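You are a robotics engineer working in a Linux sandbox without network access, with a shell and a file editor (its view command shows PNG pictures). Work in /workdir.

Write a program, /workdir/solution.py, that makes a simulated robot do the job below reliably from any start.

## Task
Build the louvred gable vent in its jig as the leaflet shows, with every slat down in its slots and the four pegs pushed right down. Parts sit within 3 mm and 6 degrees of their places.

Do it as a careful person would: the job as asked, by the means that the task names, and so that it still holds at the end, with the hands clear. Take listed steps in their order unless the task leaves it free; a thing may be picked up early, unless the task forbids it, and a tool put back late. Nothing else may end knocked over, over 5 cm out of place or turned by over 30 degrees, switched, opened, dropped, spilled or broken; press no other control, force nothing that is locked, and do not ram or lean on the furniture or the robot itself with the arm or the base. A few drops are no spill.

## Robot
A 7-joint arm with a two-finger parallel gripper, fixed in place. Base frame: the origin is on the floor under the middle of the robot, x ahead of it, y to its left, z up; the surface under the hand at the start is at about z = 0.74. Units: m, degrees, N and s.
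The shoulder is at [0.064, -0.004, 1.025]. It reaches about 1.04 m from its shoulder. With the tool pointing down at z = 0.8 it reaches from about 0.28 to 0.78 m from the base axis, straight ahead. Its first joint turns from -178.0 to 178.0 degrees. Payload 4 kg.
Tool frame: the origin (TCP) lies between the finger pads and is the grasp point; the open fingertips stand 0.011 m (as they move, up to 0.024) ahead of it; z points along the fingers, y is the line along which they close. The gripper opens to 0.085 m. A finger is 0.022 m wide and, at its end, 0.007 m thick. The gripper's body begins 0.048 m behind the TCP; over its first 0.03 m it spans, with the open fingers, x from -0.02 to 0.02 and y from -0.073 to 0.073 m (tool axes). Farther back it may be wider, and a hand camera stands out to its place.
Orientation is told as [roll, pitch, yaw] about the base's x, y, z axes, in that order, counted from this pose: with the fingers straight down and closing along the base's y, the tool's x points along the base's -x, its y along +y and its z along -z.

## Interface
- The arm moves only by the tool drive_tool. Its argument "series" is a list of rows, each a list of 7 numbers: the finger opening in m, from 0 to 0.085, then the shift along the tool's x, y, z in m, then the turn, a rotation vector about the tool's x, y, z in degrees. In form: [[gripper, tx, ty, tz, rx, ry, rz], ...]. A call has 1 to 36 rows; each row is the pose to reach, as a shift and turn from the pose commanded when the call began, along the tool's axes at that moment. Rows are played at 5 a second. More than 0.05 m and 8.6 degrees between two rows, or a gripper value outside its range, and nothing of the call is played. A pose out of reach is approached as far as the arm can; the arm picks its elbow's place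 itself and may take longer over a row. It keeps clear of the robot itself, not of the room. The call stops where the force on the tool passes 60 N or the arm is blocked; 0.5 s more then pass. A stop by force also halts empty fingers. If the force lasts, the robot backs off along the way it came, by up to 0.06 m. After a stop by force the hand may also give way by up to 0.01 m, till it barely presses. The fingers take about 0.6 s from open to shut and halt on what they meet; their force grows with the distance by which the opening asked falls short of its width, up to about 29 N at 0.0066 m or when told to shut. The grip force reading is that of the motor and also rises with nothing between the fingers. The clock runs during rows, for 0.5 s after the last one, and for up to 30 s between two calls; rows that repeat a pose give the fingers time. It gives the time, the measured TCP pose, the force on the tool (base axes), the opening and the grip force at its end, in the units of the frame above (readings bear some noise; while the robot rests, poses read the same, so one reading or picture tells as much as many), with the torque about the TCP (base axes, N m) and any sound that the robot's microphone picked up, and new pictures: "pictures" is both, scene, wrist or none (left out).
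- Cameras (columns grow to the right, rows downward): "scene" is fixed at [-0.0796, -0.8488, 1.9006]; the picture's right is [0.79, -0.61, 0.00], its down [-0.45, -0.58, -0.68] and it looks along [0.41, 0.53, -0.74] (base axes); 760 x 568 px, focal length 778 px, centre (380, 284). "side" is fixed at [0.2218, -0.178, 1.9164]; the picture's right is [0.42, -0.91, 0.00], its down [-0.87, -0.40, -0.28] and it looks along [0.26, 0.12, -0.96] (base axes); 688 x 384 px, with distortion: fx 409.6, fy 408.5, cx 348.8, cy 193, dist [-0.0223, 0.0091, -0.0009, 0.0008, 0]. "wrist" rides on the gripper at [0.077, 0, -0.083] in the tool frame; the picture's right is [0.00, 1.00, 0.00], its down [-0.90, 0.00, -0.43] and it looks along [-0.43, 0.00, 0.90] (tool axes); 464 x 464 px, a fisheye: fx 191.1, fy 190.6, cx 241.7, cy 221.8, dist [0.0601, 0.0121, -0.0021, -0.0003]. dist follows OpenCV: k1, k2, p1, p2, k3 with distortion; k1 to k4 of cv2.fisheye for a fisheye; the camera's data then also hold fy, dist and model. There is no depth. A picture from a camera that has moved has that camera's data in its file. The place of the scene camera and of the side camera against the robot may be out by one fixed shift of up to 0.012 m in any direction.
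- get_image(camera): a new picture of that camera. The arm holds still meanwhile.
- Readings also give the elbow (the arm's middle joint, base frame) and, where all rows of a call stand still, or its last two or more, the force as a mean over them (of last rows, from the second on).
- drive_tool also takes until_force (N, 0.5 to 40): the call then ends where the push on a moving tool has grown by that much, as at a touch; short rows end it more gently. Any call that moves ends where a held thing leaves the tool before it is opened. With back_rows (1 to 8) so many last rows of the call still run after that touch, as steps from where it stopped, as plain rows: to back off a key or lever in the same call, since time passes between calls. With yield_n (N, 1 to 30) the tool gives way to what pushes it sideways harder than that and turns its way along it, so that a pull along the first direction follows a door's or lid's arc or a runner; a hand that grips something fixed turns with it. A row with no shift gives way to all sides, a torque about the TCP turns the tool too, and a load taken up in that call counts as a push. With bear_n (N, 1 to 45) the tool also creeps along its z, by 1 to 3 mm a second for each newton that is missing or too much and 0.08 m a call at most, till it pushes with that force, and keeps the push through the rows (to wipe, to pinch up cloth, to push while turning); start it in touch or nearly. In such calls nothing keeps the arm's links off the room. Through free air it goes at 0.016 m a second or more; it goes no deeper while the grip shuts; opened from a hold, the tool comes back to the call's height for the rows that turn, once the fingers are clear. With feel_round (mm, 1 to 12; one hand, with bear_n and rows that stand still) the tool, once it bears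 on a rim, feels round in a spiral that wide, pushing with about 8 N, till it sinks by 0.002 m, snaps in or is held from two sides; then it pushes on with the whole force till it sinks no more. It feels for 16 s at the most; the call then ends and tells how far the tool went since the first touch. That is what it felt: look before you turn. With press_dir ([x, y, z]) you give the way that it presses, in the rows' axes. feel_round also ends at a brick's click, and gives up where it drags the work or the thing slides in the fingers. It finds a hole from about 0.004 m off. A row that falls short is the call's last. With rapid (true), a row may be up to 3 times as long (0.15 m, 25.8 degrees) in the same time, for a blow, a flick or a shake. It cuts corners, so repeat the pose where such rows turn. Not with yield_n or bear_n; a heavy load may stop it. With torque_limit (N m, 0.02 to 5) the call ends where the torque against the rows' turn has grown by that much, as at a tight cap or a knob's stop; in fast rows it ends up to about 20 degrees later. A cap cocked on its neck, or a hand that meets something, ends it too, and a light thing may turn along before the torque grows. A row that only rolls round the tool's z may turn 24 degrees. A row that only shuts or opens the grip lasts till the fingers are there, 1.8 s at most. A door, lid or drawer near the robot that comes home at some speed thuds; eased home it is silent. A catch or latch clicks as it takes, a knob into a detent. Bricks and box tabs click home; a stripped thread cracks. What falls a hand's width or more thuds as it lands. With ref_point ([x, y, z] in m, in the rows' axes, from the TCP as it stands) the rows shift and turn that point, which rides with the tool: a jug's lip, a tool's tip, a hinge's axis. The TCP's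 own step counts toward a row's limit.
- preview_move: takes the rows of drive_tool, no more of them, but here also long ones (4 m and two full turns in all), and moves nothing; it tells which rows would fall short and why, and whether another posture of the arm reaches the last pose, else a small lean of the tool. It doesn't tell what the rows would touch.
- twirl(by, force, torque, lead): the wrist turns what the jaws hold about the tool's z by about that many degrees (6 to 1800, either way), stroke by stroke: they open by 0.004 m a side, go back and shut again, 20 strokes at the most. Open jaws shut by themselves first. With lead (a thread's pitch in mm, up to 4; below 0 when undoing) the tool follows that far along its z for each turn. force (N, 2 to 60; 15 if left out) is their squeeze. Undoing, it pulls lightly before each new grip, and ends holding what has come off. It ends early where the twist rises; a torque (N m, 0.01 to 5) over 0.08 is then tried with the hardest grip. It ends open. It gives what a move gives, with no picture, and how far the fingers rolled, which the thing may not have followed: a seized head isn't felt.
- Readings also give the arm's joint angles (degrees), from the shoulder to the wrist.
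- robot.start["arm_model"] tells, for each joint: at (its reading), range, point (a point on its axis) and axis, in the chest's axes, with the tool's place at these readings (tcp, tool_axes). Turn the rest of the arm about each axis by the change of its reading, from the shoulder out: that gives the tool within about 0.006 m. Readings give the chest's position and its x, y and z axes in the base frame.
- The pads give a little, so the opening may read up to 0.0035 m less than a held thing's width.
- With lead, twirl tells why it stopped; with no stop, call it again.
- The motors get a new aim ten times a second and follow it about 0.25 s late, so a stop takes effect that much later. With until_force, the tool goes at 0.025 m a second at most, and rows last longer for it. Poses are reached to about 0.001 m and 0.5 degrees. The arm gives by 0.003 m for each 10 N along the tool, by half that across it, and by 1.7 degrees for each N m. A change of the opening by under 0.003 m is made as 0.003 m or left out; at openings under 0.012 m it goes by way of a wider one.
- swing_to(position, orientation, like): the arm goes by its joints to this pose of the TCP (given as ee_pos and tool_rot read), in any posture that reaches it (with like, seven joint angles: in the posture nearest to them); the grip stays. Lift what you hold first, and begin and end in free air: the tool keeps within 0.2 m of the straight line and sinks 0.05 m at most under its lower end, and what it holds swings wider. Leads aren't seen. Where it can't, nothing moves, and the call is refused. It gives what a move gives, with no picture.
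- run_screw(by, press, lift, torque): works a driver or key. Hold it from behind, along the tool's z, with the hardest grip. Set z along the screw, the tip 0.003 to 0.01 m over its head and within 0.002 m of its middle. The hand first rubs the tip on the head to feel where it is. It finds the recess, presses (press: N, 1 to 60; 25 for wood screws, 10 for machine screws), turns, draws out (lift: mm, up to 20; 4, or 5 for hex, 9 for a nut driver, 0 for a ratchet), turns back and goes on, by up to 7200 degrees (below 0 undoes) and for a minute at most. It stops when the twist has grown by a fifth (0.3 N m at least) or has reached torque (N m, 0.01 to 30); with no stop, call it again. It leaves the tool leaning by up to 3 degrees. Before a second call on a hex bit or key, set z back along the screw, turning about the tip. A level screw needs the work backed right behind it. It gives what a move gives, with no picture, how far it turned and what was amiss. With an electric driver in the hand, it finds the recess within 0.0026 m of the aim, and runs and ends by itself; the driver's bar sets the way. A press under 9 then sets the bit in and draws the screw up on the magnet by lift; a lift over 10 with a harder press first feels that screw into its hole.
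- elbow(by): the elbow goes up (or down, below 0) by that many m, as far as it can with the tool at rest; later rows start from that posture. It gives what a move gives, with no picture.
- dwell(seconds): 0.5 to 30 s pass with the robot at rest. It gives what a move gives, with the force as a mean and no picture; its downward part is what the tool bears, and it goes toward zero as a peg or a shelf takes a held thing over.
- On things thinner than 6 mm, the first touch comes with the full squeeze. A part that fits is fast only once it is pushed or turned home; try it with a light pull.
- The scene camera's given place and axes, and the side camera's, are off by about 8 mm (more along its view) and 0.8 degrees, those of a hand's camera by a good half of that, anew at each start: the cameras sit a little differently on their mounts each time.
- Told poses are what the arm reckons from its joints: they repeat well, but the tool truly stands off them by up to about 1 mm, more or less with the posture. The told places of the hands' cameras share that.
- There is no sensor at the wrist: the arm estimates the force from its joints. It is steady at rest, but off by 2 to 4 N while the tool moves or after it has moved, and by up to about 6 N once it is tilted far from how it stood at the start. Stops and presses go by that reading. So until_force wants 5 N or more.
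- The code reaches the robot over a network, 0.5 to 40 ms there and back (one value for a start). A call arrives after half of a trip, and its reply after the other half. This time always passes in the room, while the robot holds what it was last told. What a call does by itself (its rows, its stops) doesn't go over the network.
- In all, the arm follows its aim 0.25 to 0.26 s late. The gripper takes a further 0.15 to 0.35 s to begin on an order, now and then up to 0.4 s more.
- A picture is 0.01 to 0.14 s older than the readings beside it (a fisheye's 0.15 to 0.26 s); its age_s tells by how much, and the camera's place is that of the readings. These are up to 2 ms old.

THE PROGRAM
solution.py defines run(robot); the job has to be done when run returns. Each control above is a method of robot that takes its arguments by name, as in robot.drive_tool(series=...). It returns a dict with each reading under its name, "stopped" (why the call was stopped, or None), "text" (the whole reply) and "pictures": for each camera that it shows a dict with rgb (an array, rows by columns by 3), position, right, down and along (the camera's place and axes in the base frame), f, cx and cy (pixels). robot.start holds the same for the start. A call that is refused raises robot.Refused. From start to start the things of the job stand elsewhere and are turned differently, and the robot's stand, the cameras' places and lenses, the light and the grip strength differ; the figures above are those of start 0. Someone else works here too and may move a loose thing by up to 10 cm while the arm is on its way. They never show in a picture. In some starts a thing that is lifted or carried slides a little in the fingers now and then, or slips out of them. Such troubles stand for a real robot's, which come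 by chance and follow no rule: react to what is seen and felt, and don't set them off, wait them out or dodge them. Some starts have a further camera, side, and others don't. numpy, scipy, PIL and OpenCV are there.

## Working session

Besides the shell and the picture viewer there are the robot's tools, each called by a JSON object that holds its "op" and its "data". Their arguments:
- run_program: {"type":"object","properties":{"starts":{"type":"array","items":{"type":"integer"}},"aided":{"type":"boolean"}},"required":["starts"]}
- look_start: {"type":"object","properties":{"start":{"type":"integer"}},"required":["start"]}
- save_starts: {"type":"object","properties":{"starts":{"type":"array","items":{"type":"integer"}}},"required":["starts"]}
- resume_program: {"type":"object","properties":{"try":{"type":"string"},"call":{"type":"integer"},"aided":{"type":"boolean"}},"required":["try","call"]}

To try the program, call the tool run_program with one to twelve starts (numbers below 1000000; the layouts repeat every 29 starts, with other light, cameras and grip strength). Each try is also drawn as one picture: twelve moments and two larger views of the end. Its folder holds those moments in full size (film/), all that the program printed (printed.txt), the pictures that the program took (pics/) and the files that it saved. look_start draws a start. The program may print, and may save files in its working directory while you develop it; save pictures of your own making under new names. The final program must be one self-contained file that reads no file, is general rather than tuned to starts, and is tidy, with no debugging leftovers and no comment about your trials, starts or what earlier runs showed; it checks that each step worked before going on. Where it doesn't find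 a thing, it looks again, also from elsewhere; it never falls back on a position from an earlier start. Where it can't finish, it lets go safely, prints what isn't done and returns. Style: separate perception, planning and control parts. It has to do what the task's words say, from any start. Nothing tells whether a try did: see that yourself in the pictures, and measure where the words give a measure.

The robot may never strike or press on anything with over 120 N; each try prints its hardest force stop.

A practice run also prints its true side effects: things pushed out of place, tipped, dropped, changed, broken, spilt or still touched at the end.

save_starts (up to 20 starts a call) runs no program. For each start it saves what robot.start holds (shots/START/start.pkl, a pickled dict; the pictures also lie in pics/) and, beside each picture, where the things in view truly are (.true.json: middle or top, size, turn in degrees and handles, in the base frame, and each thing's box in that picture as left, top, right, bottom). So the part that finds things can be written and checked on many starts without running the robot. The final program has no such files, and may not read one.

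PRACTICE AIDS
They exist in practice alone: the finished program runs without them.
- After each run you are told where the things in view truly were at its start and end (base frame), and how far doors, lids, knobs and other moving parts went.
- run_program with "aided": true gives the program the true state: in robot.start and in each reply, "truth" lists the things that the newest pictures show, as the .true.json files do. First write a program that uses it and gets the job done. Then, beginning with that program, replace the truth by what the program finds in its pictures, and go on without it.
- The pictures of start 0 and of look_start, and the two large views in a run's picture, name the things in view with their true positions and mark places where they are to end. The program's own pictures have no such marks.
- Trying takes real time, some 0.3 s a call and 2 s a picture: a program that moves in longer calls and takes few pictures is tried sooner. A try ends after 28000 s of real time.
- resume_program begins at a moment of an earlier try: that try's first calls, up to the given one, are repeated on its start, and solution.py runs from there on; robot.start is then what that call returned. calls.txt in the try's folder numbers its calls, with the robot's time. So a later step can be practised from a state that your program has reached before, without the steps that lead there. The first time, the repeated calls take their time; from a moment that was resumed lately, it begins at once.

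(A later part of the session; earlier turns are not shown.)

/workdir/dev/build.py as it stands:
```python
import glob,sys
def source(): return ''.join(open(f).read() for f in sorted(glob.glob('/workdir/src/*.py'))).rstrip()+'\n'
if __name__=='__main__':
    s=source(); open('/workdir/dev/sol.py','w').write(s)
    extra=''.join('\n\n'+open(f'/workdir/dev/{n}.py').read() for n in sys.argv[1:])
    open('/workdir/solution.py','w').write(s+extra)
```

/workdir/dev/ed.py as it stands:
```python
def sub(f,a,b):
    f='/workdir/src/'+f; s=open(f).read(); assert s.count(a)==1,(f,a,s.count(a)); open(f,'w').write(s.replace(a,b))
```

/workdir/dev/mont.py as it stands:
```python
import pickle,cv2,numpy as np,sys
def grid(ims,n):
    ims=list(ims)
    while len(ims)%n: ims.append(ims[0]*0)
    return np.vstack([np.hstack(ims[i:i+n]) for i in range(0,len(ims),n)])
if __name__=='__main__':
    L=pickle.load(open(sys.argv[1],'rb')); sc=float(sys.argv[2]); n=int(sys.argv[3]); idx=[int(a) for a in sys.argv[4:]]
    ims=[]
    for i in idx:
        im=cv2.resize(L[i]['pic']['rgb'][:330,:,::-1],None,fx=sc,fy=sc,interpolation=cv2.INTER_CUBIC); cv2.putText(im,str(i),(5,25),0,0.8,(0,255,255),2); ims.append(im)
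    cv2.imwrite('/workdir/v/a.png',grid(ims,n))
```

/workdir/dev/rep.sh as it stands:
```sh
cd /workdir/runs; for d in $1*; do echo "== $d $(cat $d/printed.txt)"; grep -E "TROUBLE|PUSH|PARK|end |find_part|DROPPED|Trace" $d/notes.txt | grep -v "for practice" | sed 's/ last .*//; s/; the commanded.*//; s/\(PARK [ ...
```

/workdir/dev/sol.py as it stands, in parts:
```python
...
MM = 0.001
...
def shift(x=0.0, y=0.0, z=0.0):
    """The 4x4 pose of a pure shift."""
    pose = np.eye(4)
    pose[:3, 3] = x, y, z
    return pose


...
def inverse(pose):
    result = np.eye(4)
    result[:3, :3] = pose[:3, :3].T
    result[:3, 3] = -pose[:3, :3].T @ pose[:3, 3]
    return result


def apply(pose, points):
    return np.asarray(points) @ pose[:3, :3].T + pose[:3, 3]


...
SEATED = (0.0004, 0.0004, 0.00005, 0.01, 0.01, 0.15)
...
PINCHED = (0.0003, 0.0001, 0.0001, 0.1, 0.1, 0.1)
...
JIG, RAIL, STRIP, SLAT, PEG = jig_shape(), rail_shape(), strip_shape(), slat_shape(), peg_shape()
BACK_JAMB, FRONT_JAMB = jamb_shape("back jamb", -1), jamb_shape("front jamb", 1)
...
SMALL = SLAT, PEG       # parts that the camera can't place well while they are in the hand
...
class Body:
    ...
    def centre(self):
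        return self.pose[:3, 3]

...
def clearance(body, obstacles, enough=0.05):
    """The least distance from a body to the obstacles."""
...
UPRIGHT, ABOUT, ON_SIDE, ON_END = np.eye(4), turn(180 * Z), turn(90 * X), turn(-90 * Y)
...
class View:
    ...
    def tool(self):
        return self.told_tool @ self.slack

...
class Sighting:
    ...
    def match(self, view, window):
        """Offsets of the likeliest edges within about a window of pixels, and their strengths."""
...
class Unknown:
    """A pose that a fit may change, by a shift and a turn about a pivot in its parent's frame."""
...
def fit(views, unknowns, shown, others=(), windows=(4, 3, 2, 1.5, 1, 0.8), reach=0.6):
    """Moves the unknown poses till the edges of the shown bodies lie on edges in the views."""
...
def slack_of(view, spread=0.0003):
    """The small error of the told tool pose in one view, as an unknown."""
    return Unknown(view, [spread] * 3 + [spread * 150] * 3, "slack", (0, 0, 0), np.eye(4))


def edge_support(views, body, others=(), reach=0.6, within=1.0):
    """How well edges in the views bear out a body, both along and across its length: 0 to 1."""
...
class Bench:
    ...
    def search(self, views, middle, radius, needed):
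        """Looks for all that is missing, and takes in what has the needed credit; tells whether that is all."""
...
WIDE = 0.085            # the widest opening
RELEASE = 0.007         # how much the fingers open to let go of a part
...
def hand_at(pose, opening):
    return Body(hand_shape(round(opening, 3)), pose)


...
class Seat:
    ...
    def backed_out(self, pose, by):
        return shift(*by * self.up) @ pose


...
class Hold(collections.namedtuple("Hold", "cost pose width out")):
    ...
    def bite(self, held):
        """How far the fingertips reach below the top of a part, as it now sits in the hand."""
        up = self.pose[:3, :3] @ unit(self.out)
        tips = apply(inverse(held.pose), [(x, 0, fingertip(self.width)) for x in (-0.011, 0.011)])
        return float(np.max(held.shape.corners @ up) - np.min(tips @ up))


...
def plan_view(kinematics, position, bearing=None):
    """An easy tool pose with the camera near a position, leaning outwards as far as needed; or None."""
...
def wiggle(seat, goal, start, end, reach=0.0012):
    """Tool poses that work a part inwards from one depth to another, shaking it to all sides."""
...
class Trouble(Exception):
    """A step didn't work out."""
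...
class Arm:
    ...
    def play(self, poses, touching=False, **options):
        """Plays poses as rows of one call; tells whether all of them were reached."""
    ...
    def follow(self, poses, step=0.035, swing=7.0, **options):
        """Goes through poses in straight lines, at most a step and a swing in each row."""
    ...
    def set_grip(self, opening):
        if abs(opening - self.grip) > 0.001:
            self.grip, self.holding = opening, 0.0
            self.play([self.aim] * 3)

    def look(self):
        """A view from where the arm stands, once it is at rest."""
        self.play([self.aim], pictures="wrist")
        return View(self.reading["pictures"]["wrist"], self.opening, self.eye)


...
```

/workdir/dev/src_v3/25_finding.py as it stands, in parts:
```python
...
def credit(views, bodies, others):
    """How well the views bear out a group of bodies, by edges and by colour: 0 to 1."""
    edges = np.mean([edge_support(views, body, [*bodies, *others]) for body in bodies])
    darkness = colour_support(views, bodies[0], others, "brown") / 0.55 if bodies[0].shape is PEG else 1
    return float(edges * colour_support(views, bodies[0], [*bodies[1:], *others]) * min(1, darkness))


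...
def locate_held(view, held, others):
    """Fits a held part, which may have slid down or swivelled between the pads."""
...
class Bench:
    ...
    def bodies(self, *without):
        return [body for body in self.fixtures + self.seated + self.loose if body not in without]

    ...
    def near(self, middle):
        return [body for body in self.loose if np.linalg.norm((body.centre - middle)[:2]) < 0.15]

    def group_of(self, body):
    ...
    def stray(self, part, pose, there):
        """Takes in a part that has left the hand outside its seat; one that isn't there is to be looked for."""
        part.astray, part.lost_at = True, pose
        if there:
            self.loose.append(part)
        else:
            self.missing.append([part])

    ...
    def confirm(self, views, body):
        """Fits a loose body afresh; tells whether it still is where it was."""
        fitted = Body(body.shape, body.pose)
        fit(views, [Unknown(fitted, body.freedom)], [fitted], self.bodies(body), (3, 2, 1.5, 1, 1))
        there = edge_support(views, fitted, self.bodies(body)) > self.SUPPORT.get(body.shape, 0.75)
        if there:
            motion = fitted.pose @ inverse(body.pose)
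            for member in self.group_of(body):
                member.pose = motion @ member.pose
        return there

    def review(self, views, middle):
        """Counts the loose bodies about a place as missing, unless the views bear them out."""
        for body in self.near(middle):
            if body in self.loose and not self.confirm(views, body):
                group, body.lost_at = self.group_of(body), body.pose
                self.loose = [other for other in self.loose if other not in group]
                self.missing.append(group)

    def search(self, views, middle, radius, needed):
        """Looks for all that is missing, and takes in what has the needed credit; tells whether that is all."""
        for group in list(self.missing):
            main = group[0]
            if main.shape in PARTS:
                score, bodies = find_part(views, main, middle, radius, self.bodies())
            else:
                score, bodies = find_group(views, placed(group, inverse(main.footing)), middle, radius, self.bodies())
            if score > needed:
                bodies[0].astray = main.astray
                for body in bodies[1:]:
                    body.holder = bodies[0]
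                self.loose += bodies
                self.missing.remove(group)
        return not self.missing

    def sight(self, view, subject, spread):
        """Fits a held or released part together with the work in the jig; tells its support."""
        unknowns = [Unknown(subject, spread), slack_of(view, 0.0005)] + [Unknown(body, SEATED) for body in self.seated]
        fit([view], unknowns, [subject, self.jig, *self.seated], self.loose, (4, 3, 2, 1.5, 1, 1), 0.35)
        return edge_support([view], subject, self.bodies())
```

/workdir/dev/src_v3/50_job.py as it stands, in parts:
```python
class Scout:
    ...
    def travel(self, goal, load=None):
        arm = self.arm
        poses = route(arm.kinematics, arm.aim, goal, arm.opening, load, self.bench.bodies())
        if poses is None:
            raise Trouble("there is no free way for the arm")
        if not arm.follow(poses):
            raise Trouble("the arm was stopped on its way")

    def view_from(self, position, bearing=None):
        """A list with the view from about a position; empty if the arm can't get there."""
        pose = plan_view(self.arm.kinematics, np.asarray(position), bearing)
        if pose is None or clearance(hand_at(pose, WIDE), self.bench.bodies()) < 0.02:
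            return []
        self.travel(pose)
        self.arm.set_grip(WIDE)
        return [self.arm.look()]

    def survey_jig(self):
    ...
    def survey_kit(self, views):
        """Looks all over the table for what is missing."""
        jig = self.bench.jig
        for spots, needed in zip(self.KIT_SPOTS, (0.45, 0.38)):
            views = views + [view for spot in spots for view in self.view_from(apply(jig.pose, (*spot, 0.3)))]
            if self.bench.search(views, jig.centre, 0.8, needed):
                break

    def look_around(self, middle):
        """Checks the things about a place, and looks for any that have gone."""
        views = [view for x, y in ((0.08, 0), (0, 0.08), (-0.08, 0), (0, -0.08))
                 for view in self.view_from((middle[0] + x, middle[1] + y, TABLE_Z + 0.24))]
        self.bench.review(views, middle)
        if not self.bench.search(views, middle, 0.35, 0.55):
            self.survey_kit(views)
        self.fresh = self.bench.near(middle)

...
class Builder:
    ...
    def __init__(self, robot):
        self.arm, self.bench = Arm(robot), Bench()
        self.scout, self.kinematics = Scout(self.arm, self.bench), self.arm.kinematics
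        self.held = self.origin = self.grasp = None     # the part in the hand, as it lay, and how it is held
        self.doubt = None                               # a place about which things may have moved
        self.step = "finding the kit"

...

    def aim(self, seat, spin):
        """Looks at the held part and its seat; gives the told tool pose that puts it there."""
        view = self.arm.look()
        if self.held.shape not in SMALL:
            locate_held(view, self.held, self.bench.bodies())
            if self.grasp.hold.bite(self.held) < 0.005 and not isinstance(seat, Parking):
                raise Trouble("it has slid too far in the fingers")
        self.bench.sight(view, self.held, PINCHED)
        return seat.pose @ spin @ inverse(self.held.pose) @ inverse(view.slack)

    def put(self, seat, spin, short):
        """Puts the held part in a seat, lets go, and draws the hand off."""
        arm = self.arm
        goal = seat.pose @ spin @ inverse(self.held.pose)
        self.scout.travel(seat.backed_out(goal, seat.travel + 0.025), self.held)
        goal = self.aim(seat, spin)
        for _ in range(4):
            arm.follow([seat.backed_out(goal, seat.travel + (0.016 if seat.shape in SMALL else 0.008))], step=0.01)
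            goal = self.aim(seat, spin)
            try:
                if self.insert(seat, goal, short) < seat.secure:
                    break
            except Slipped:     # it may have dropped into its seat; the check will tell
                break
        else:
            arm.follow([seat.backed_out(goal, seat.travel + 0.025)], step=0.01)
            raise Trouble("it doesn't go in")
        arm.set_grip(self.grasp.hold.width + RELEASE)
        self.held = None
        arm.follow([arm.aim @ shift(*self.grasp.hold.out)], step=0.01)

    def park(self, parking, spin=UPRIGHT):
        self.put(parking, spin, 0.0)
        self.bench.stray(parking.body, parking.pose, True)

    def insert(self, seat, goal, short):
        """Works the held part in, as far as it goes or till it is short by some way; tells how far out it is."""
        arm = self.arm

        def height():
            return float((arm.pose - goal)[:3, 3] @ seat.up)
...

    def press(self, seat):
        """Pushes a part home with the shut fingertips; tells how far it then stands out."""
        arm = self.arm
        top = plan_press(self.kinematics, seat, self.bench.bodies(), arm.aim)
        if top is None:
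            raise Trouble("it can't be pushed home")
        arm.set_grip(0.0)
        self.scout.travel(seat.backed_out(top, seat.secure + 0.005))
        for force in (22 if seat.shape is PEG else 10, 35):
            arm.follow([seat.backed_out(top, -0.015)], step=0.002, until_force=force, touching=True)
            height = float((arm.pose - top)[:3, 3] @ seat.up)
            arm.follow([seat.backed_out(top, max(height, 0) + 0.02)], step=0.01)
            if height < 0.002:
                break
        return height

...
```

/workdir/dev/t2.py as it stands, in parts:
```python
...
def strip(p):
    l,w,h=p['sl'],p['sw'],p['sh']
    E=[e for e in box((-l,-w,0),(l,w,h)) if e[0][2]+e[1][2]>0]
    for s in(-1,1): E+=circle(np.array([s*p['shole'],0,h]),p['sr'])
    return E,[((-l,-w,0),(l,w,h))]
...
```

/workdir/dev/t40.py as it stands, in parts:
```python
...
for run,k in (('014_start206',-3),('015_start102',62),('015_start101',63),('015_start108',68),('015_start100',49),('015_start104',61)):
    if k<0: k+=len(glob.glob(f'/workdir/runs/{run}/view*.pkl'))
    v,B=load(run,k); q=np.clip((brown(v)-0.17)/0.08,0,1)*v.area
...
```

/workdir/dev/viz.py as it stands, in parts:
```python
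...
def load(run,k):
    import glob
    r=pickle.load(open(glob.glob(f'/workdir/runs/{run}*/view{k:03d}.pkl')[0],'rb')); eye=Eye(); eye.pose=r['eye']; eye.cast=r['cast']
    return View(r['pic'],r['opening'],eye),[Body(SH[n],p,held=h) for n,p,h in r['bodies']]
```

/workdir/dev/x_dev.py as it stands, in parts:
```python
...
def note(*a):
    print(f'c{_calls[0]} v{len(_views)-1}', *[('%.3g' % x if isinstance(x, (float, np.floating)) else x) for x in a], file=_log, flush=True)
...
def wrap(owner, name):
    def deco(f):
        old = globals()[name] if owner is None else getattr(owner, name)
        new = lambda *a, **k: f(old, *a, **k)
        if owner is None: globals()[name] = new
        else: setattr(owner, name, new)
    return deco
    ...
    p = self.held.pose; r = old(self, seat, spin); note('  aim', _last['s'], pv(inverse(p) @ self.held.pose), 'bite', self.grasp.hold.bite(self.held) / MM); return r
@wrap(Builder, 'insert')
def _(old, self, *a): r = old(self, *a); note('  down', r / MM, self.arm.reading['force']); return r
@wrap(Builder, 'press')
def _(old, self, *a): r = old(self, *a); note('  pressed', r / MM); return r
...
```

```bash
cd /workdir/dev; cat viz.py; python3 - <<'E'
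import pickle,numpy as np
for k in (70,92,93,94,95,96,97):
    r=pickle.load(open(f'/workdir/runs/018_start110/view{k:03d}.pkl','rb'))
    print(k)
    for t in r['truth'] or []:
        if any(s in t['name'] for s in ('rail','jamb','slat','jig')) and 'rack' not in t['name']:
            print('   ',{a:b for a,b in t.items() if a not in ('box','size','handles')})
E
sed -n '328,336p' /workdir/runs/018_start110/trace.txt | cut -c1-520
```

```text
from sol import *
import pickle
from mont import grid
np.set_printoptions(suppress=True,precision=2,linewidth=170)
def draw(view,bodies,sc=2,crop=340,others=()):
    im=cv2.resize(view.rgb[:crop,:,::-1],None,fx=sc,fy=sc,interpolation=cv2.INTER_CUBIC); area=view.area
    cs,_=cv2.findContours(area,cv2.RETR_LIST,cv2.CHAIN_APPROX_NONE); cv2.drawContours(im,[(c*sc).astype(np.int32) for c in cs],-1,(255,120,0),1)
    for b in bodies:
        s=Sighting(view,b,list(bodies)+list(others),2); r,w=s.match(view,1)
        for u,a,c in zip(s.pixels,r,w): cv2.circle(im,tuple((((u+0.5)*sc-0.5)*8).astype(int)),7,(0,255,0) if c>0.2 and abs(a)<1 else (0,0,255),-1,cv2.LINE_AA,3)
    return im
def pp(T): return f'[{T[0,3]*1000:.1f} {T[1,3]*1000:.1f} {T[2,3]*1000:.1f} h{heading(T[:3,0]):.2f} t{np.degrees(np.arccos(np.clip(T[2,2],-1,1))):.2f}]'
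def save(ims,n=2): cv2.imwrite('/workdir/v/a.png',grid(ims,n))
SH={s.name:s for s in (JIG,RAIL,STRIP,SLAT,PEG,BACK_JAMB,FRONT_JAMB,PEG_BLOCK,SLAT_RACK,LEAFLET)}
def load(run,k):
    import glob
    r=pickle.load(open(glob.glob(f'/workdir/runs/{run}*/view{k:03d}.pkl')[0],'rb')); eye=Eye(); eye.pose=r['eye']; eye.cast=r['cast']
    return View(r['pic'],r['opening'],eye),[Body(SH[n],p,held=h) for n,p,h in r['bodies']]
70
    {'name': 'front jamb', 'centre': [0.486, 0.303, 0.777], 'yaw': -45.0, 'tilt': 0, 'foot_top_z': [0.752, 0.802]}
    {'name': 'louvre slat', 'centre': [0.605, 0.293, 0.777], 'yaw': -45.0, 'tilt': 45, 'foot_top_z': [0.755, 0.8]}
    {'name': 'louvre slat', 'centre': [0.578, 0.32, 0.777], 'yaw': -45.0, 'tilt': 45, 'foot_top_z': [0.755, 0.8]}
    {'name': 'louvre slat', 'centre': [0.551, 0.347, 0.777], 'yaw': -45.0, 'tilt': 45, 'foot_top_z': [0.755, 0.8]}
    {'name': 'louvre slat', 'centre': [0.525, 0.374, 0.777], 'yaw': -45.0, 'tilt': 45, 'foot_top_z': [0.755, 0.8]}
    {'name': 'louvre slat', 'centre': [0.498, 0.401, 0.777], 'yaw': -45.0, 'tilt': 45, 'foot_top_z': [0.755, 0.8]}
    {'name': 'louvre slat', 'centre': [0.471, 0.428, 0.777], 'yaw': 135.0, 'tilt': 45, 'foot_top_z': [0.755, 0.8]}
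    {'name': 'notched rail', 'centre': [0.485, 0.175, 0.765], 'yaw': -56.0, 'tilt': 0, 'foot_top_z': [0.74, 0.79]}
    {'name': 'notched rail', 'centre': [0.64, 0.259, 0.777], 'yaw': 45.0, 'tilt': 0, 'foot_top_z': [0.752, 0.802]}
    {'name': 'back jamb', 'centre': [0.595, 0.412, 0.777], 'yaw': -45.0, 'tilt': 0, 'foot_top_z': [0.752, 0.802]}
92
    {'name': 'front jamb', 'centre': [0.486, 0.303, 0.777], 'yaw': -45.0, 'tilt': 0, 'foot_top_z': [0.752, 0.802]}
    {'name': 'louvre slat', 'centre': [0.605, 0.293, 0.777], 'yaw': -45.0, 'tilt': 45, 'foot_top_z': [0.755, 0.8]}
    {'name': 'louvre slat', 'centre': [0.578, 0.32, 0.777], 'yaw': -45.0, 'tilt': 45, 'foot_top_z': [0.755, 0.8]}
    {'name': 'louvre slat', 'centre': [0.551, 0.347, 0.777], 'yaw': -45.0, 'tilt': 45, 'foot_top_z': [0.755, 0.8]}
    {'name': 'louvre slat', 'centre': [0.525, 0.374, 0.777], 'yaw': -45.0, 'tilt': 45, 'foot_top_z': [0.755, 0.8]}
    {'name': 'louvre slat', 'centre': [0.498, 0.401, 0.777], 'yaw': -45.0, 'tilt': 45, 'foot_top_z': [0.755, 0.8]}
    {'name': 'louvre slat', 'centre': [0.471, 0.428, 0.777], 'yaw': 135.0, 'tilt': 45, 'foot_top_z': [0.755, 0.8]}
    {'name': 'notched rail', 'centre': [0.279, 0.317, 0.841], 'yaw': 91.0, 'tilt': 90, 'foot_top_z': [0.74, 0.942]}
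    {'name': 'notched rail', 'centre': [0.64, 0.259, 0.777], 'yaw': 45.0, 'tilt': 0, 'foot_top_z': [0.752, 0.802]}
93
    {'name': 'front jamb', 'centre': [0.486, 0.303, 0.777], 'yaw': -45.0, 'tilt': 0, 'foot_top_z': [0.752, 0.802]}
    {'name': 'louvre slat', 'centre': [0.605, 0.293, 0.777], 'yaw': -45.0, 'tilt': 45, 'foot_top_z': [0.755, 0.8]}
    {'name': 'louvre slat', 'centre': [0.578, 0.32, 0.777], 'yaw': -45.0, 'tilt': 45, 'foot_top_z': [0.755, 0.8]}
    {'name': 'louvre slat', 'centre': [0.551, 0.347, 0.777], 'yaw': -45.0, 'tilt': 45, 'foot_top_z': [0.755, 0.8]}
    {'name': 'louvre slat', 'centre': [0.525, 0.374, 0.777], 'yaw': -45.0, 'tilt': 45, 'foot_top_z': [0.755, 0.8]}
    {'name': 'louvre slat', 'centre': [0.498, 0.401, 0.777], 'yaw': -45.0, 'tilt': 45, 'foot_top_z': [0.755, 0.8]}
    {'name': 'louvre slat', 'centre': [0.471, 0.428, 0.777], 'yaw': 135.0, 'tilt': 45, 'foot_top_z': [0.755, 0.8]}
    {'name': 'notched rail', 'centre': [0.442, 0.457, 0.85], 'yaw': -135.0, 'tilt': 0, 'foot_top_z': [0.825, 0.876]}
    {'name': 'notched rail', 'centre': [0.64, 0.259, 0.777], 'yaw': 45.0, 'tilt': 0, 'foot_top_z': [0.752, 0.802]}
    {'name': 'back jamb', 'centre': [0.595, 0.412, 0.777], 'yaw': -45.0, 'tilt': 0, 'foot_top_z': [0.752, 0.802]}
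94
    {'name': 'front jamb', 'centre': [0.486, 0.303, 0.777], 'yaw': -45.0, 'tilt': 0, 'foot_top_z': [0.752, 0.802]}
    {'name': 'louvre slat', 'centre': [0.605, 0.293, 0.777], 'yaw': -45.0, 'tilt': 45, 'foot_top_z': [0.755, 0.8]}
    {'name': 'louvre slat', 'centre': [0.578, 0.32, 0.777], 'yaw': -45.0, 'tilt': 45, 'foot_top_z': [0.755, 0.8]}
    {'name': 'louvre slat', 'centre': [0.551, 0.347, 0.777], 'yaw': -45.0, 'tilt': 45, 'foot_top_z': [0.755, 0.8]}
    {'name': 'louvre slat', 'centre': [0.525, 0.374, 0.777], 'yaw': -45.0, 'tilt': 45, 'foot_top_z': [0.755, 0.8]}
    {'name': 'louvre slat', 'centre': [0.498, 0.401, 0.777], 'yaw': -45.0, 'tilt': 45, 'foot_top_z': [0.755, 0.8]}
    {'name': 'louvre slat', 'centre': [0.471, 0.428, 0.777], 'yaw': 135.0, 'tilt': 45, 'foot_top_z': [0.755, 0.8]}
    {'name': 'notched rail', 'centre': [0.441, 0.456, 0.836], 'yaw': -135.0, 'tilt': 1, 'foot_top_z': [0.81, 0.861]}
    {'name': 'notched rail', 'centre': [0.64, 0.259, 0.777], 'yaw': 45.0, 'tilt': 0, 'foot_top_z': [0.752, 0.802]}
    {'name': 'back jamb', 'centre': [0.595, 0.412, 0.777], 'yaw': -45.0, 'tilt': 0, 'foot_top_z': [0.752, 0.802]}
95
    {'name': 'front jamb', 'centre': [0.483, 0.305, 0.79], 'yaw': -45.0, 'tilt': 5, 'foot_top_z': [0.752, 0.829]}
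    {'name': 'louvre slat', 'centre': [0.601, 0.296, 0.788], 'yaw': -41.0, 'tilt': 50, 'foot_top_z': [0.763, 0.813]}
    {'name': 'louvre slat', 'centre': [0.574, 0.322, 0.791], 'yaw': -40.0, 'tilt': 50, 'foot_top_z': [0.766, 0.817]}
    {'name': 'louvre slat', 'centre': [0.547, 0.349, 0.795], 'yaw': -40.0, 'tilt': 50, 'foot_top_z': [0.769, 0.821]}
    {'name': 'louvre slat', 'centre': [0.521, 0.376, 0.798], 'yaw': -40.0, 'tilt': 50, 'foot_top_z': [0.772, 0.825]}
    {'name': 'louvre slat', 'centre': [0.494, 0.403, 0.802], 'yaw': -39.0, 'tilt': 50, 'foot_top_z': [0.775, 0.828]}
    {'name': 'louvre slat', 'centre': [0.467, 0.429, 0.805], 'yaw': 141.0, 'tilt': 50, 'foot_top_z': [0.778, 0.832]}
    {'name': 'notched rail', 'centre': [0.441, 0.458, 0.836], 'yaw': -134.0, 'tilt': 7, 'foot_top_z': [0.799, 0.872]}
    {'name': 'notched rail', 'centre': [0.636, 0.261, 0.786], 'yaw': 45.0, 'tilt': 5, 'foot_top_z': [0.759, 0.812]}
    {'name': 'back jamb', 'centre': [0.592, 0.415, 0.8], 'yaw': -45.0, 'tilt': 6, 'foot_top_z': [0.758, 0.842]}
96
    {'name': 'front jamb', 'centre': [0.483, 0.307, 0.81], 'yaw': -45.0, 'tilt': 8, 'foot_top_z': [0.763, 0.857]}
    {'name': 'louvre slat', 'centre': [0.602, 0.299, 0.793], 'yaw': -51.0, 'tilt': 53, 'foot_top_z': [0.767, 0.819]}
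    {'name': 'louvre slat', 'centre': [0.575, 0.325, 0.797], 'yaw': -51.0, 'tilt': 53, 'foot_top_z': [0.771, 0.824]}
    {'name': 'louvre slat', 'centre': [0.548, 0.352, 0.802], 'yaw': -52.0, 'tilt': 53, 'foot_top_z': [0.775, 0.829]}
    {'name': 'louvre slat', 'centre': [0.522, 0.379, 0.807], 'yaw': -52.0, 'tilt': 53, 'foot_top_z': [0.78, 0.834]}
    {'name': 'louvre slat', 'centre': [0.495, 0.405, 0.812], 'yaw': -52.0, 'tilt': 53, 'foot_top_z': [0.784, 0.839]}
    {'name': 'louvre slat', 'centre': [0.468, 0.432, 0.817], 'yaw': 127.0, 'tilt': 53, 'foot_top_z': [0.789, 0.845]}
    {'name': 'notched rail', 'centre': [0.441, 0.459, 0.837], 'yaw': -135.0, 'tilt': 5, 'foot_top_z': [0.808, 0.866]}
    {'name': 'notched rail', 'centre': [0.636, 0.263, 0.788], 'yaw': 45.0, 'tilt': 8, 'foot_top_z': [0.757, 0.818]}
    {'name': 'back jamb', 'centre': [0.591, 0.416, 0.796], 'yaw': -45.0, 'tilt': 7, 'foot_top_z': [0.752, 0.841]}
97
    {'name': 'front jamb', 'centre': [0.483, 0.308, 0.809], 'yaw': -45.0, 'tilt': 8, 'foot_top_z': [0.761, 0.856]}
    {'name': 'louvre slat', 'centre': [0.602, 0.299, 0.792], 'yaw': -50.0, 'tilt': 53, 'foot_top_z': [0.767, 0.817]}
    {'name': 'louvre slat', 'centre': [0.575, 0.326, 0.797], 'yaw': -51.0, 'tilt': 53, 'foot_top_z': [0.771, 0.823]}
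    {'name': 'louvre slat', 'centre': [0.549, 0.353, 0.802], 'yaw': -51.0, 'tilt': 53, 'foot_top_z': [0.775, 0.828]}
    {'name': 'louvre slat', 'centre': [0.522, 0.379, 0.807], 'yaw': -52.0, 'tilt': 53, 'foot_top_z': [0.78, 0.833]}
    {'name': 'louvre slat', 'centre': [0.495, 0.406, 0.811], 'yaw': -52.0, 'tilt': 53, 'foot_top_z': [0.784, 0.839]}
    {'name': 'louvre slat', 'centre': [0.469, 0.433, 0.816], 'yaw': 127.0, 'tilt': 53, 'foot_top_z': [0.789, 0.844]}
    {'name': 'notched rail', 'centre': [0.44, 0.459, 0.836], 'yaw': -135.0, 'tilt': 6, 'foot_top_z': [0.807, 0.865]}
    {'name': 'notched rail', 'centre': [0.635, 0.264, 0.788], 'yaw': 45.0, 'tilt': 8, 'foot_top_z': [0.759, 0.816]}
    {'name': 'back jamb', 'centre': [0.592, 0.417, 0.796], 'yaw': -45.0, 'tilt': 7, 'foot_top_z': [0.752, 0.841]}
328 drive_tool {'series': ([0.0, 0.0, 0.0, 0.0, 0.0, 0.0, 0.0], 1), 'pictures': 'wrist'} -> clock: 797.7; ee_pos: [0.4374, 0.4521, 0.8678]; tool_rot: [0.0, 14.9, -135.0]; force: [-1.0, 1.1, -1.7]; mean force: [-0.95, 1.14, -1.71]; ft_torque: [-0.16, -0.12, -0.07]; opening: 0.0241; grip_force: 22.6; joint angles: [41.8, 39.1, -14.7, 88.6, 17.5, 39.5, -19.4]; elbow: [0.2609, 0.1721, 1.3521]; joints allow a turn about the tool's z of: [210.0, -230.0]; chest position: [0.0001, 0.0001, 1.0249]; chest axes: [[1.0, 0.0, 0
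329 drive_tool {'series': ([0.0, -0.0016, -0.0004, 0.0071, -0.2747, -0.8714, 0.3157], 3), 'until_force': 8} -> clock: 799.5; ee_pos: [0.4364, 0.4525, 0.8608]; tool_rot: [0.1, 14.2, -135.5]; force: [-0.4, -0.3, -2.0]; ft_torque: [-0.04, -0.01, -0.04]; opening: 0.0241; grip_force: 23.1; joint angles: [42.4, 40.0, -14.3, 88.2, 17.6, 39.7, -20.1]; elbow: [0.263, 0.1769, 1.348]; joints allow a turn about the tool's z of: [210.0, -230.0]; chest position: [0.0001, 0.0001, 1.0249]; chest axes: [[1.0, 0.0, 0.0], [0.0, 1.0, 
330 drive_tool {'series': ([0.0, -0.001, -0.0, 0.0039, -0.0, -0.0, -0.0], 34)} -> clock: 806.8; ee_pos: [0.4369, 0.4524, 0.8567]; tool_rot: [0.2, 14.1, -135.4]; force: [-1.9, 0.5, -2.2]; ft_torque: [-0.22, -0.13, -0.14]; opening: 0.0241; grip_force: 23.2; joint angles: [42.6, 40.4, -14.0, 88.3, 17.7, 39.4, -20.2]; elbow: [0.264, 0.1788, 1.3459]; joints allow a turn about the tool's z of: [210.0, -230.0]; chest position: [0.0001, 0.0001, 1.0249]; chest axes: [[1.0, 0.0, 0.0], [0.0, 1.0, 0.0], [0.0, 0.0, 1.0]]
331 drive_tool {'series': ([0.0, -0.0051, -0.0001, 0.0204, 0.0, 0.0, 0.0], 8), 'until_force': 8} -> clock: 808.9; ee_pos: [0.4367, 0.452, 0.8359]; tool_rot: [0.3, 14.1, -135.5]; force: [-1.0, 1.2, -2.4]; ft_torque: [-0.34, -0.14, -0.16]; opening: 0.0241; grip_force: 23.3; joint angles: [43.1, 42.0, -13.1, 89.6, 18.4, 36.3, -21.0]; elbow: [0.268, 0.188, 1.338]; joints allow a turn about the tool's z of: [210.0, -230.0]; chest position: [0.0001, 0.0001, 1.0249]; chest axes: [[1.0, 0.0, 0.0], [0.0, 1.0, 0.0], [0.0, 0.
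332 drive_tool {'series': ([0.0, -0.001, -0.0, 0.0039, 0.0, 0.0, 0.0], 34)} -> clock: 816.2; ee_pos: [0.4374, 0.453, 0.8326]; tool_rot: [0.1, 13.8, -135.5]; force: [0.3, 2.8, 1.3]; ft_torque: [-0.43, 0.08, -0.06]; opening: 0.0241; grip_force: 22.6; joint angles: [42.9, 42.5, -13.2, 89.2, 18.1, 36.5, -20.6]; elbow: [0.2711, 0.1888, 1.3361]; joints allow a turn about the tool's z of: [210.0, -230.0]; chest position: [0.0001, 0.0001, 1.0249]; chest axes: [[1.0, 0.0, 0.0], [0.0, 1.0, 0.0], [0.0, 0.0, 1.0]]
333 drive_tool {'series': ([0.0, -0.0078, -0.0001, 0.031, 0.0, 0.0, 0.0], 13), 'until_force': 10} -> clock: 818.2; ee_pos: [0.4388, 0.455, 0.8276]; tool_rot: [0.1, 14.7, -135.2]; force: [-0.6, 1.2, 0.0]; ft_torque: [-0.15, -0.05, -0.11]; opening: 0.0241; grip_force: 23.0; joint angles: [43.3, 42.8, -12.7, 89.9, 18.6, 34.6, -20.9]; elbow: [0.271, 0.1911, 1.3341]; joints allow a turn about the tool's z of: [210.0, -230.0]; chest position: [0.0001, 0.0001, 1.0249]; chest axes: [[1.0, 0.0, 0.0], [0.0, 1.0, 0.0], [0.0, 
334 drive_tool {'series': ([0.0, -0.0012, -0.0, 0.0048, 0.0, 0.0, 0.0], 34)} -> clock: 825.5; ee_pos: [0.439, 0.4552, 0.8275]; tool_rot: [0.2, 14.7, -135.3]; force: [-1.9, -0.6, 6.5]; ft_torque: [-0.28, 0.05, -0.11]; opening: 0.0241; grip_force: 22.8; joint angles: [43.4, 42.9, -12.6, 89.9, 18.6, 34.6, -21.0]; elbow: [0.2711, 0.192, 1.334]; joints allow a turn about the tool's z of: [210.0, -230.0]; chest position: [0.0, -0.0, 1.0249]; chest axes: [[1.0, 0.0, 0.0001], [0.0, 1.0, 0.0001], [-0.0001, -0.0001, 1.0]]
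335 drive_tool {'series': ([0.0, 0.0115, 0.0002, -0.0459, 0.0, 0.0, 0.0], 5)} -> clock: 827.0; ee_pos: [0.4385, 0.4542, 0.8676]; tool_rot: [-0.8, 14.4, -135.2]; force: [0.6, 1.2, -6.9]; ft_torque: [-0.01, 0.54, -0.09]; opening: 0.0248; grip_force: 22.8; joint angles: [41.3, 39.6, -15.1, 87.7, 16.4, 40.2, -18.2]; elbow: [0.264, 0.1719, 1.3499]; joints allow a turn about the tool's z of: [210.0, -230.0]; chest position: [0.0002, 0.0002, 1.0249]; chest axes: [[1.0, 0.0, -0.0001], [0.0, 1.0, -0.0001], [0.0001, 0.0001, 
336 drive_tool {'series': ([0.0, 0.0, 0.0, 0.0, 0.0, 0.0, 0.0], 1), 'pictures': 'wrist'} -> clock: 827.7; ee_pos: [0.439, 0.4546, 0.8681]; tool_rot: [-0.8, 14.5, -135.3]; force: [0.6, 1.1, -7.0]; mean force: [0.58, 1.14, -7.0]; ft_torque: [-0.02, 0.54, -0.12]; opening: 0.0248; grip_force: 22.9; joint angles: [41.3, 39.6, -15.0, 87.7, 16.4, 40.2, -18.3]; elbow: [0.264, 0.1719, 1.3499]; joints allow a turn about the tool's z of: [210.0, -230.0]; chest position: [0.0002, 0.0002, 1.0249]; chest axes: [[1.0, 0.0, -0.000
```

```bash
cd /workdir/runs; python3 - <<'E'
import glob,re,collections
st=collections.defaultdict(list)
for f in sorted(glob.glob('01[2-8]*/notes.txt')):
    cur=None; aims=[]
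    for l in open(f):
        m=re.match(r'c\d+ v\d+ (front jamb|slat|rail|cover strip|peg) ',l)
        if m: cur=m.group(1); aims=[]
        if ' PARK' in l: cur='park'
        if '  aim' in l: aims.append(l.strip())
        m=re.search(r'  down (\S+)',l)
        if m and cur:
            v=float(m.group(1)); st[cur].append(v)
            if cur in('rail','front jamb') and v>3: print(f[:12],cur,l.strip(), '|', aims[-1][-50:])
            if cur in('slat','peg') and v>45: print(f[:12],cur,l.strip())
import numpy as np
for k,v in st.items(): print(k,len(v),np.percentile(v,[0,5,50,95,100]).round(1))
E
```

```text
013_start122 front jamb c47 v19   down 13.3 [-0.3, 3.4, 10.4] | v19   aim 0.862 [-0.0 -0.0 -0.1 | 0.02 -0.07 0.01]
013_start146 rail c223 v63   down 25.9 [1.3, -0.3, 6.9] | 19 v63   aim 0.949 [-0.2 0.0 0.6 | 0.01 0.25 0.02]
013_start146 rail c229 v64   down 25.6 [1.0, -1.4, 7.5] | v64   aim 0.949 [-0.4 -0.1 0.3 | -0.05 1.60 -0.08]
014_start205 rail c209 v55   down 5.84 [-3.8, -2.1, 7.0] | 3 v55   aim 0.947 [-0.1 -0.0 0.3 | 0.02 0.08 0.03]
014_start208 front jamb c47 v19   down 23.8 [-7.5, 4.2, 11.5] |  v19   aim 0.745 [-1.5 -0.2 1.3 | -0.16 2.75 0.09]
014_start208 front jamb c51 v20   down 28 [-6.3, 6.7, 10.2] |  v20   aim 0.705 [-3.3 -0.2 4.1 | -0.01 5.24 0.15]
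014_start208 front jamb c55 v21   down 12.6 [-5.9, 6.7, 17.6] | v21   aim 0.842 [4.4 0.3 -14.5 | -0.43 0.29 -0.53]
018_start110 rail c334 v94   down 15.6 [-1.9, -0.6, 6.5] | m 0.92 [0.5 -0.1 -1.1 | 0.06 -1.21 0.07] bite 16.5
018_start110 rail c342 v95   down 15.5 [1.4, 4.1, 3.0] |  0.946 [-0.8 -0.1 -1.0 | 0.36 4.76 0.39] bite 16.3
018_start110 rail c350 v96   down 16.9 [0.2, 1.1, 1.9] | im 0.88 [-0.3 -0.2 0.3 | 0.26 1.52 0.27] bite 16.9
018_start110 rail c360 v97   down 10.4 [-2.2, -2.0, 4.2] |  0.951 [1.6 -0.4 -3.0 | -0.34 -4.51 -0.47] bite 13
018_start110 rail c416 v120   down 30.6 [-1.1, 1.7, 6.0] | m 0.93 [-0.3 -0.0 -0.6 | 0.08 2.79 0.18] bite 19.6
018_start110 rail c424 v121   down 29.7 [-0.8, -0.7, 5.8] | .938 [-3.4 -0.1 0.7 | -0.03 19.35 -0.04] bite 23.2
018_start110 rail c428 v122   down 49 [1.4, 1.8, 4.4] | im 0.95 [-2.8 0.0 0.8 | 0.01 19.26 0.02] bite 26.1
018_start110 rail c432 v123   down 59.3 [2.0, 2.7, 9.4] | im 0.937 [-1.7 0.0 0.6 | 0.13 6.25 0.25] bite 27.2
front jamb 48 [-1.2 -0.4  0.2 13.1 28. ]
slat 262 [-2.6 -1.8 -1.  10.  41.8]
rail 76 [-2.9 -2.  -0.4 26.8 59.3]
cover strip 60 [-0.8 -0.4  0.6  2.   4.5]
peg 118 [ 8.9  9.3  9.8 10.5 19.3]
park 22 [-2.3 -1.2  0.1 32.  33.5]
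```

```bash
cd /workdir/dev; python3 - <<'E'
from ed import sub
sub('50_job.py','''        """A list with the view from about a position; empty if the arm can't get there."""
        pose = plan_view(self.arm.kinematics, np.asarray(position), bearing)
        if pose is None or clearance(hand_at(pose, WIDE), self.bench.bodies()) < 0.02:
            return []
        self.travel(pose)
        self.arm.set_grip(WIDE)
        return [self.arm.look()]
''','''        """A list with the view from about a position, or else from higher up; empty if the arm can't get there."""
        for rise in 0, 0.1, 0.2:
            pose = plan_view(self.arm.kinematics, np.add(position, rise * Z), bearing)
            if pose is not None and clearance(hand_at(pose, WIDE), self.bench.bodies()) >= 0.02:
                self.travel(pose)
                self.arm.set_grip(WIDE)
                return [self.arm.look()]
        return []
''')
sub('50_job.py','''        self.bench.review(views, middle)
        if not self.bench.search(views, middle, 0.35, 0.55):
            self.survey_kit(views)
''','''        if views:
            self.bench.review(views, middle)
            self.bench.search(views, middle, 0.35, 0.55)
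        if self.bench.missing:
            self.survey_kit(views)
''')
sub('50_job.py','''            if self.bench.search(views, jig.centre, 0.8, needed):
                break
''','''            self.bench.search(views, jig.centre, 0.8, needed)
            if not self.bench.missing:
                break
''')
sub('25_finding.py','''and takes in what has the needed credit; tells whether that is all."""''','''and takes in what has the needed credit."""''')
sub('25_finding.py','''                self.missing.remove(group)
        return not self.missing
''','''                self.missing.remove(group)
''')
sub('25_finding.py','''        return [body for body in self.loose if np.linalg.norm((body.centre - middle)[:2]) < 0.15]
''','''        """The loose bodies about a place; of those in a holder, only the nearest."""
        return [body for body in self.loose
                if np.linalg.norm((body.centre - middle)[:2]) < (0.03 if body.holder else 0.15)]
''')
sub('25_finding.py','''        there = edge_support(views, fitted, self.bodies(body)) > self.SUPPORT.get(body.shape, 0.75)
''','''        needed = self.SUPPORT.get(body.shape, 0.6 if body.astray else 0.75)
        there = edge_support(views, fitted, self.bodies(body)) > needed
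''')
s=open('/workdir/src/50_job.py').read()
a=s.index('    def aim(self, seat, spin):'); b=s.index('    def press(self, seat):')
s=s[:a]+'''    def aim(self, seat, spin):
        """Looks at the held part and its seat, and works out afresh the goal of the tool."""
        view = self.arm.look()
        if self.held.shape not in SMALL:
            locate_held(view, self.held, self.bench.bodies())
            if self.grasp.hold.bite(self.held) < 0.005 and not isinstance(seat, Parking):
                raise Trouble("it has slid too far in the fingers")
        self.bench.sight(view, self.held, PINCHED)
        self.goal = seat.pose @ spin @ inverse(self.held.pose) @ inverse(view.slack)

    def put(self, seat, spin, short):
        """Puts the held part in a seat, lets go, and draws the hand off."""
        arm = self.arm
        self.goal = seat.pose @ spin @ inverse(self.held.pose)
        self.scout.travel(seat.backed_out(self.goal, seat.travel + 0.025), self.held)
        self.aim(seat, spin)
        for _ in range(4):
            arm.follow([seat.backed_out(self.goal, seat.travel + (0.016 if seat.shape in SMALL else 0.008))], step=0.01)
            self.aim(seat, spin)
            try:
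                if self.enter(seat, spin) and self.lower(seat, short):
                    break
            except Slipped:     # it may have dropped into its seat; the check will tell
                break
        else:
            arm.follow([seat.backed_out(self.goal, seat.travel + 0.025)], step=0.01)
            raise Trouble("it doesn't go in")
        arm.set_grip(self.grasp.hold.width + RELEASE)
        self.held = None
        arm.follow([arm.aim @ shift(*self.grasp.hold.out)], step=0.01)

    def park(self, parking, spin=UPRIGHT):
        self.put(parking, spin, 0.0)
        self.bench.stray(parking.body, parking.pose, True)

    def height(self, seat, points=((0, 0, 0),)):
        """How far short of the goal the tool is, or the highest of some points that ride with it."""
        return float(np.max((apply(self.arm.pose, points) - apply(self.goal, points)) @ seat.up))

    def work_in(self, seat, start):
        """Shakes the held part a little way in from a height; tells whether it went."""
        self.arm.play(wiggle(seat, self.goal, start, start - 0.004), touching=True)
        return self.height(seat) < start - 0.0015

    def enter(self, seat, spin):
        """Works the held part past the lips of its seat; tells whether both its ends got past."""
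        for lip in seat.lips:
            free = self.arm.follow([seat.backed_out(self.goal, lip - 0.001)], step=0.003, until_force=8, touching=True)
            if not self.work_in(seat, (lip if free else self.height(seat)) - 0.001):
                return False
            if seat.shape not in SMALL:     # an end that catches only swivels it in the fingers, unfelt
                self.aim(seat, spin)
                if self.height(seat, apply(self.held.pose, seat.shape.corners)) > lip - 0.0005:
                    return False
        return True

    def lower(self, seat, short):
        """Works the held part down as far as it goes, or till it is short by some way; tells whether it may be let go."""
        for _ in range(3):
            self.arm.follow([seat.backed_out(self.goal, short or -0.012)], step=0.0025, until_force=10, touching=True)
            height = self.height(seat)
            if height < max(short + 0.002, min(seat.secure, 0.016)) or not self.work_in(seat, height - 0.001):
                break
        return self.height(seat) < seat.secure

'''+s[b:]
s=s.replace('''        self.doubt = None                               # a place''','''        self.goal = None                                # the told tool pose at which it would be in its seat
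        self.doubt = None                               # a place''')
open('/workdir/src/50_job.py','w').write(s)
E
grep -n "height() > lip - 0.002" src_v3/50_job.py; grep -n "pressed\|down" ../runs/016_start238/notes.txt | head -40
```

```text
226:            if height() > lip - 0.002:
15:c50 v19   down -0.45 [1.0, 0.2, 2.2]
23:c70 v25   down -0.84 [0.9, -1.0, 0.7]
24:c76 v25   pressed -0.385
31:c93 v30   down -0.523 [1.5, -2.5, 1.8]
32:c99 v30   pressed -0.518
39:c116 v35   down -0.64 [-0.5, -2.2, 2.1]
40:c122 v35   pressed -0.31
47:c139 v40   down -1.27 [0.6, -1.3, 1.4]
48:c145 v40   pressed -0.271
55:c162 v45   down -1.19 [0.2, -1.8, 2.3]
56:c168 v45   pressed -0.203
63:c185 v50   down -0.983 [-0.6, -1.8, 2.2]
64:c191 v50   pressed -0.405
71:c210 v55   down -0.455 [0.5, 0.4, 2.0]
79:c232 v61   down -2.65 [0.2, -0.7, 3.2]
87:c250 v67   down 0.184 [0.1, -1.7, 3.1]
100:c284 v78   down -0.1 [0.0, -1.4, 1.3]
108:c305 v84   down 9.52 [1.7, -0.3, 3.3]
109:c311 v84   pressed 0.0474
116:c328 v89   down 9.41 [1.5, -1.1, 2.7]
117:c334 v89   pressed 0.431
124:c351 v94   down 10.7 [-1.3, -1.7, 2.8]
125:c357 v94   pressed 0.31
132:c374 v99   down 10.3 [1.0, -1.6, 2.1]
133:c380 v99   pressed 0.404
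```

```bash
cd /workdir/dev; python3 - <<'E'
s=open('x_dev.py').read()
s=s.replace('''@wrap(Builder, 'insert')
def _(old, self, *a): r = old(self, *a); note('  down', r / MM, self.arm.reading['force']); return r
''','''@wrap(Builder, 'enter')
def _(old, self, seat, spin):
    r = old(self, seat, spin)
    if not r or seat.shape not in SMALL and len(seat.lips): note('  entered' if r else '  CAUGHT', self.height(seat) / MM, self.height(seat, apply(self.held.pose, seat.shape.corners)) / MM, self.arm.reading['force'])
    return r
@wrap(Builder, 'lower')
def _(old, self, seat, short): r = old(self, seat, short); note('  down' if r else '  STUCK down', self.height(seat) / MM, self.arm.reading['force']); return r
''')
open('x_dev.py','w').write(s)
s=open('rep.sh').read().replace('TROUBLE|','TROUBLE|CAUGHT|STUCK|'); open('rep.sh','w').write(s)
E
python3 build.py; cat > t57.py <<'E'
from viz import *
import glob,sys
for run in sys.argv[1:]:
    out=[]
    for f in sorted(glob.glob(f'/workdir/runs/{run}/view*.pkl')):
        k=int(f[-7:-4]); v,B=load(run,k)
        held=[b for b in B if b.held]
        jig=[b for b in B if b.shape is JIG]
        if not held or not jig or np.linalg.norm((v.tool[:2,3]-jig[0].centre[:2]))>0.2: continue
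        work=[b for b in B if not b.held and b.shape in (BACK_JAMB,FRONT_JAMB) and np.linalg.norm(b.centre[:2]-jig[0].centre[:2])<0.1]
        fit([v],[slack_of(v,0.0005)]+[Unknown(b,SEATED) for b in work],[jig[0],*work],B,(3,2,1.5,1),0.35)
        out.append((k,held[0].shape.name[:4],max(edge_support([v],b,B,0.35) for b in work),edge_support([v],jig[0],B,0.35)))
    print(run,' '.join(f'{k}{n}:{a:.2f}/{j:.2f}' for k,n,a,j in sorted(out,key=lambda o:o[2])[:14]))
E
OMP_NUM_THREADS=1 python3 t57.py 018_start110 016_start238 016_start240 016_start251 016_start258 018_start103
```

```text
018_start110 121rail:0.33/0.97 120rail:0.38/0.97 123rail:0.44/0.63 96rail:0.51/0.59 122rail:0.51/0.84 95rail:0.52/0.49 97rail:0.53/0.49 119rail:0.57/0.92 59slat:0.73/0.80 58slat:0.81/0.69 63slat:0.83/0.74 64slat:0.83/0.77 94rail:0.86/0.51 93rail:0.87/0.45
016_start238 88peg:0.32/0.91 78cove:0.37/0.84 89peg:0.46/0.92 77cove:0.49/0.63 98peg:0.52/0.89 99peg:0.52/0.84 93peg:0.69/0.96 94peg:0.73/0.98 83peg:0.73/0.94 84peg:0.74/0.94 50slat:0.79/0.85 67cove:0.81/0.91 49slat:0.83/0.86 61rail:0.85/0.95
016_start240 88peg:0.30/0.84 89peg:0.30/0.83 98peg:0.44/0.88 77cove:0.44/0.52 78cove:0.48/0.52 99peg:0.50/0.90 94peg:0.52/0.89 72cove:0.64/0.33 71cove:0.67/0.33 50slat:0.70/0.58 49slat:0.71/0.66 93peg:0.71/0.96 44slat:0.71/0.74 45slat:0.72/0.70
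016_start251 78cove:0.30/0.87 77cove:0.32/0.90 89peg:0.33/0.94 88peg:0.38/0.89 99peg:0.59/0.94 94peg:0.59/0.98 93peg:0.63/0.98 98peg:0.65/0.90 83peg:0.70/0.79 84peg:0.71/0.86 66cove:0.74/0.65 67cove:0.75/0.66 45slat:0.75/0.73 50slat:0.79/0.74
016_start258 89peg:0.34/0.93 88peg:0.39/0.92 78cove:0.43/0.87 77cove:0.44/0.66 94peg:0.63/0.98 99peg:0.67/0.94 98peg:0.69/0.91 93peg:0.72/0.97 67cove:0.76/0.86 83peg:0.80/0.89 84peg:0.82/0.92 49slat:0.82/0.93 50slat:0.82/0.92 66cove:0.84/0.81
018_start103 100rail:0.30/0.30 136cove:0.30/0.86 146peg:0.30/0.68 147peg:0.30/0.74 135cove:0.31/0.79 164peg:0.44/0.84 101rail:0.50/0.51 123cove:0.59/0.85 163peg:0.60/0.84 142peg:0.61/0.83 51slat:0.66/0.70 52slat:0.66/0.85 141peg:0.70/0.81 151peg:0.70/0.92
```

```bash
cd /workdir/dev; python3 build.py x_dev x_fall x_drop; python3 -c "import ast;ast.parse(open('/workdir/solution.py').read())"
```

```text
(no output)
```

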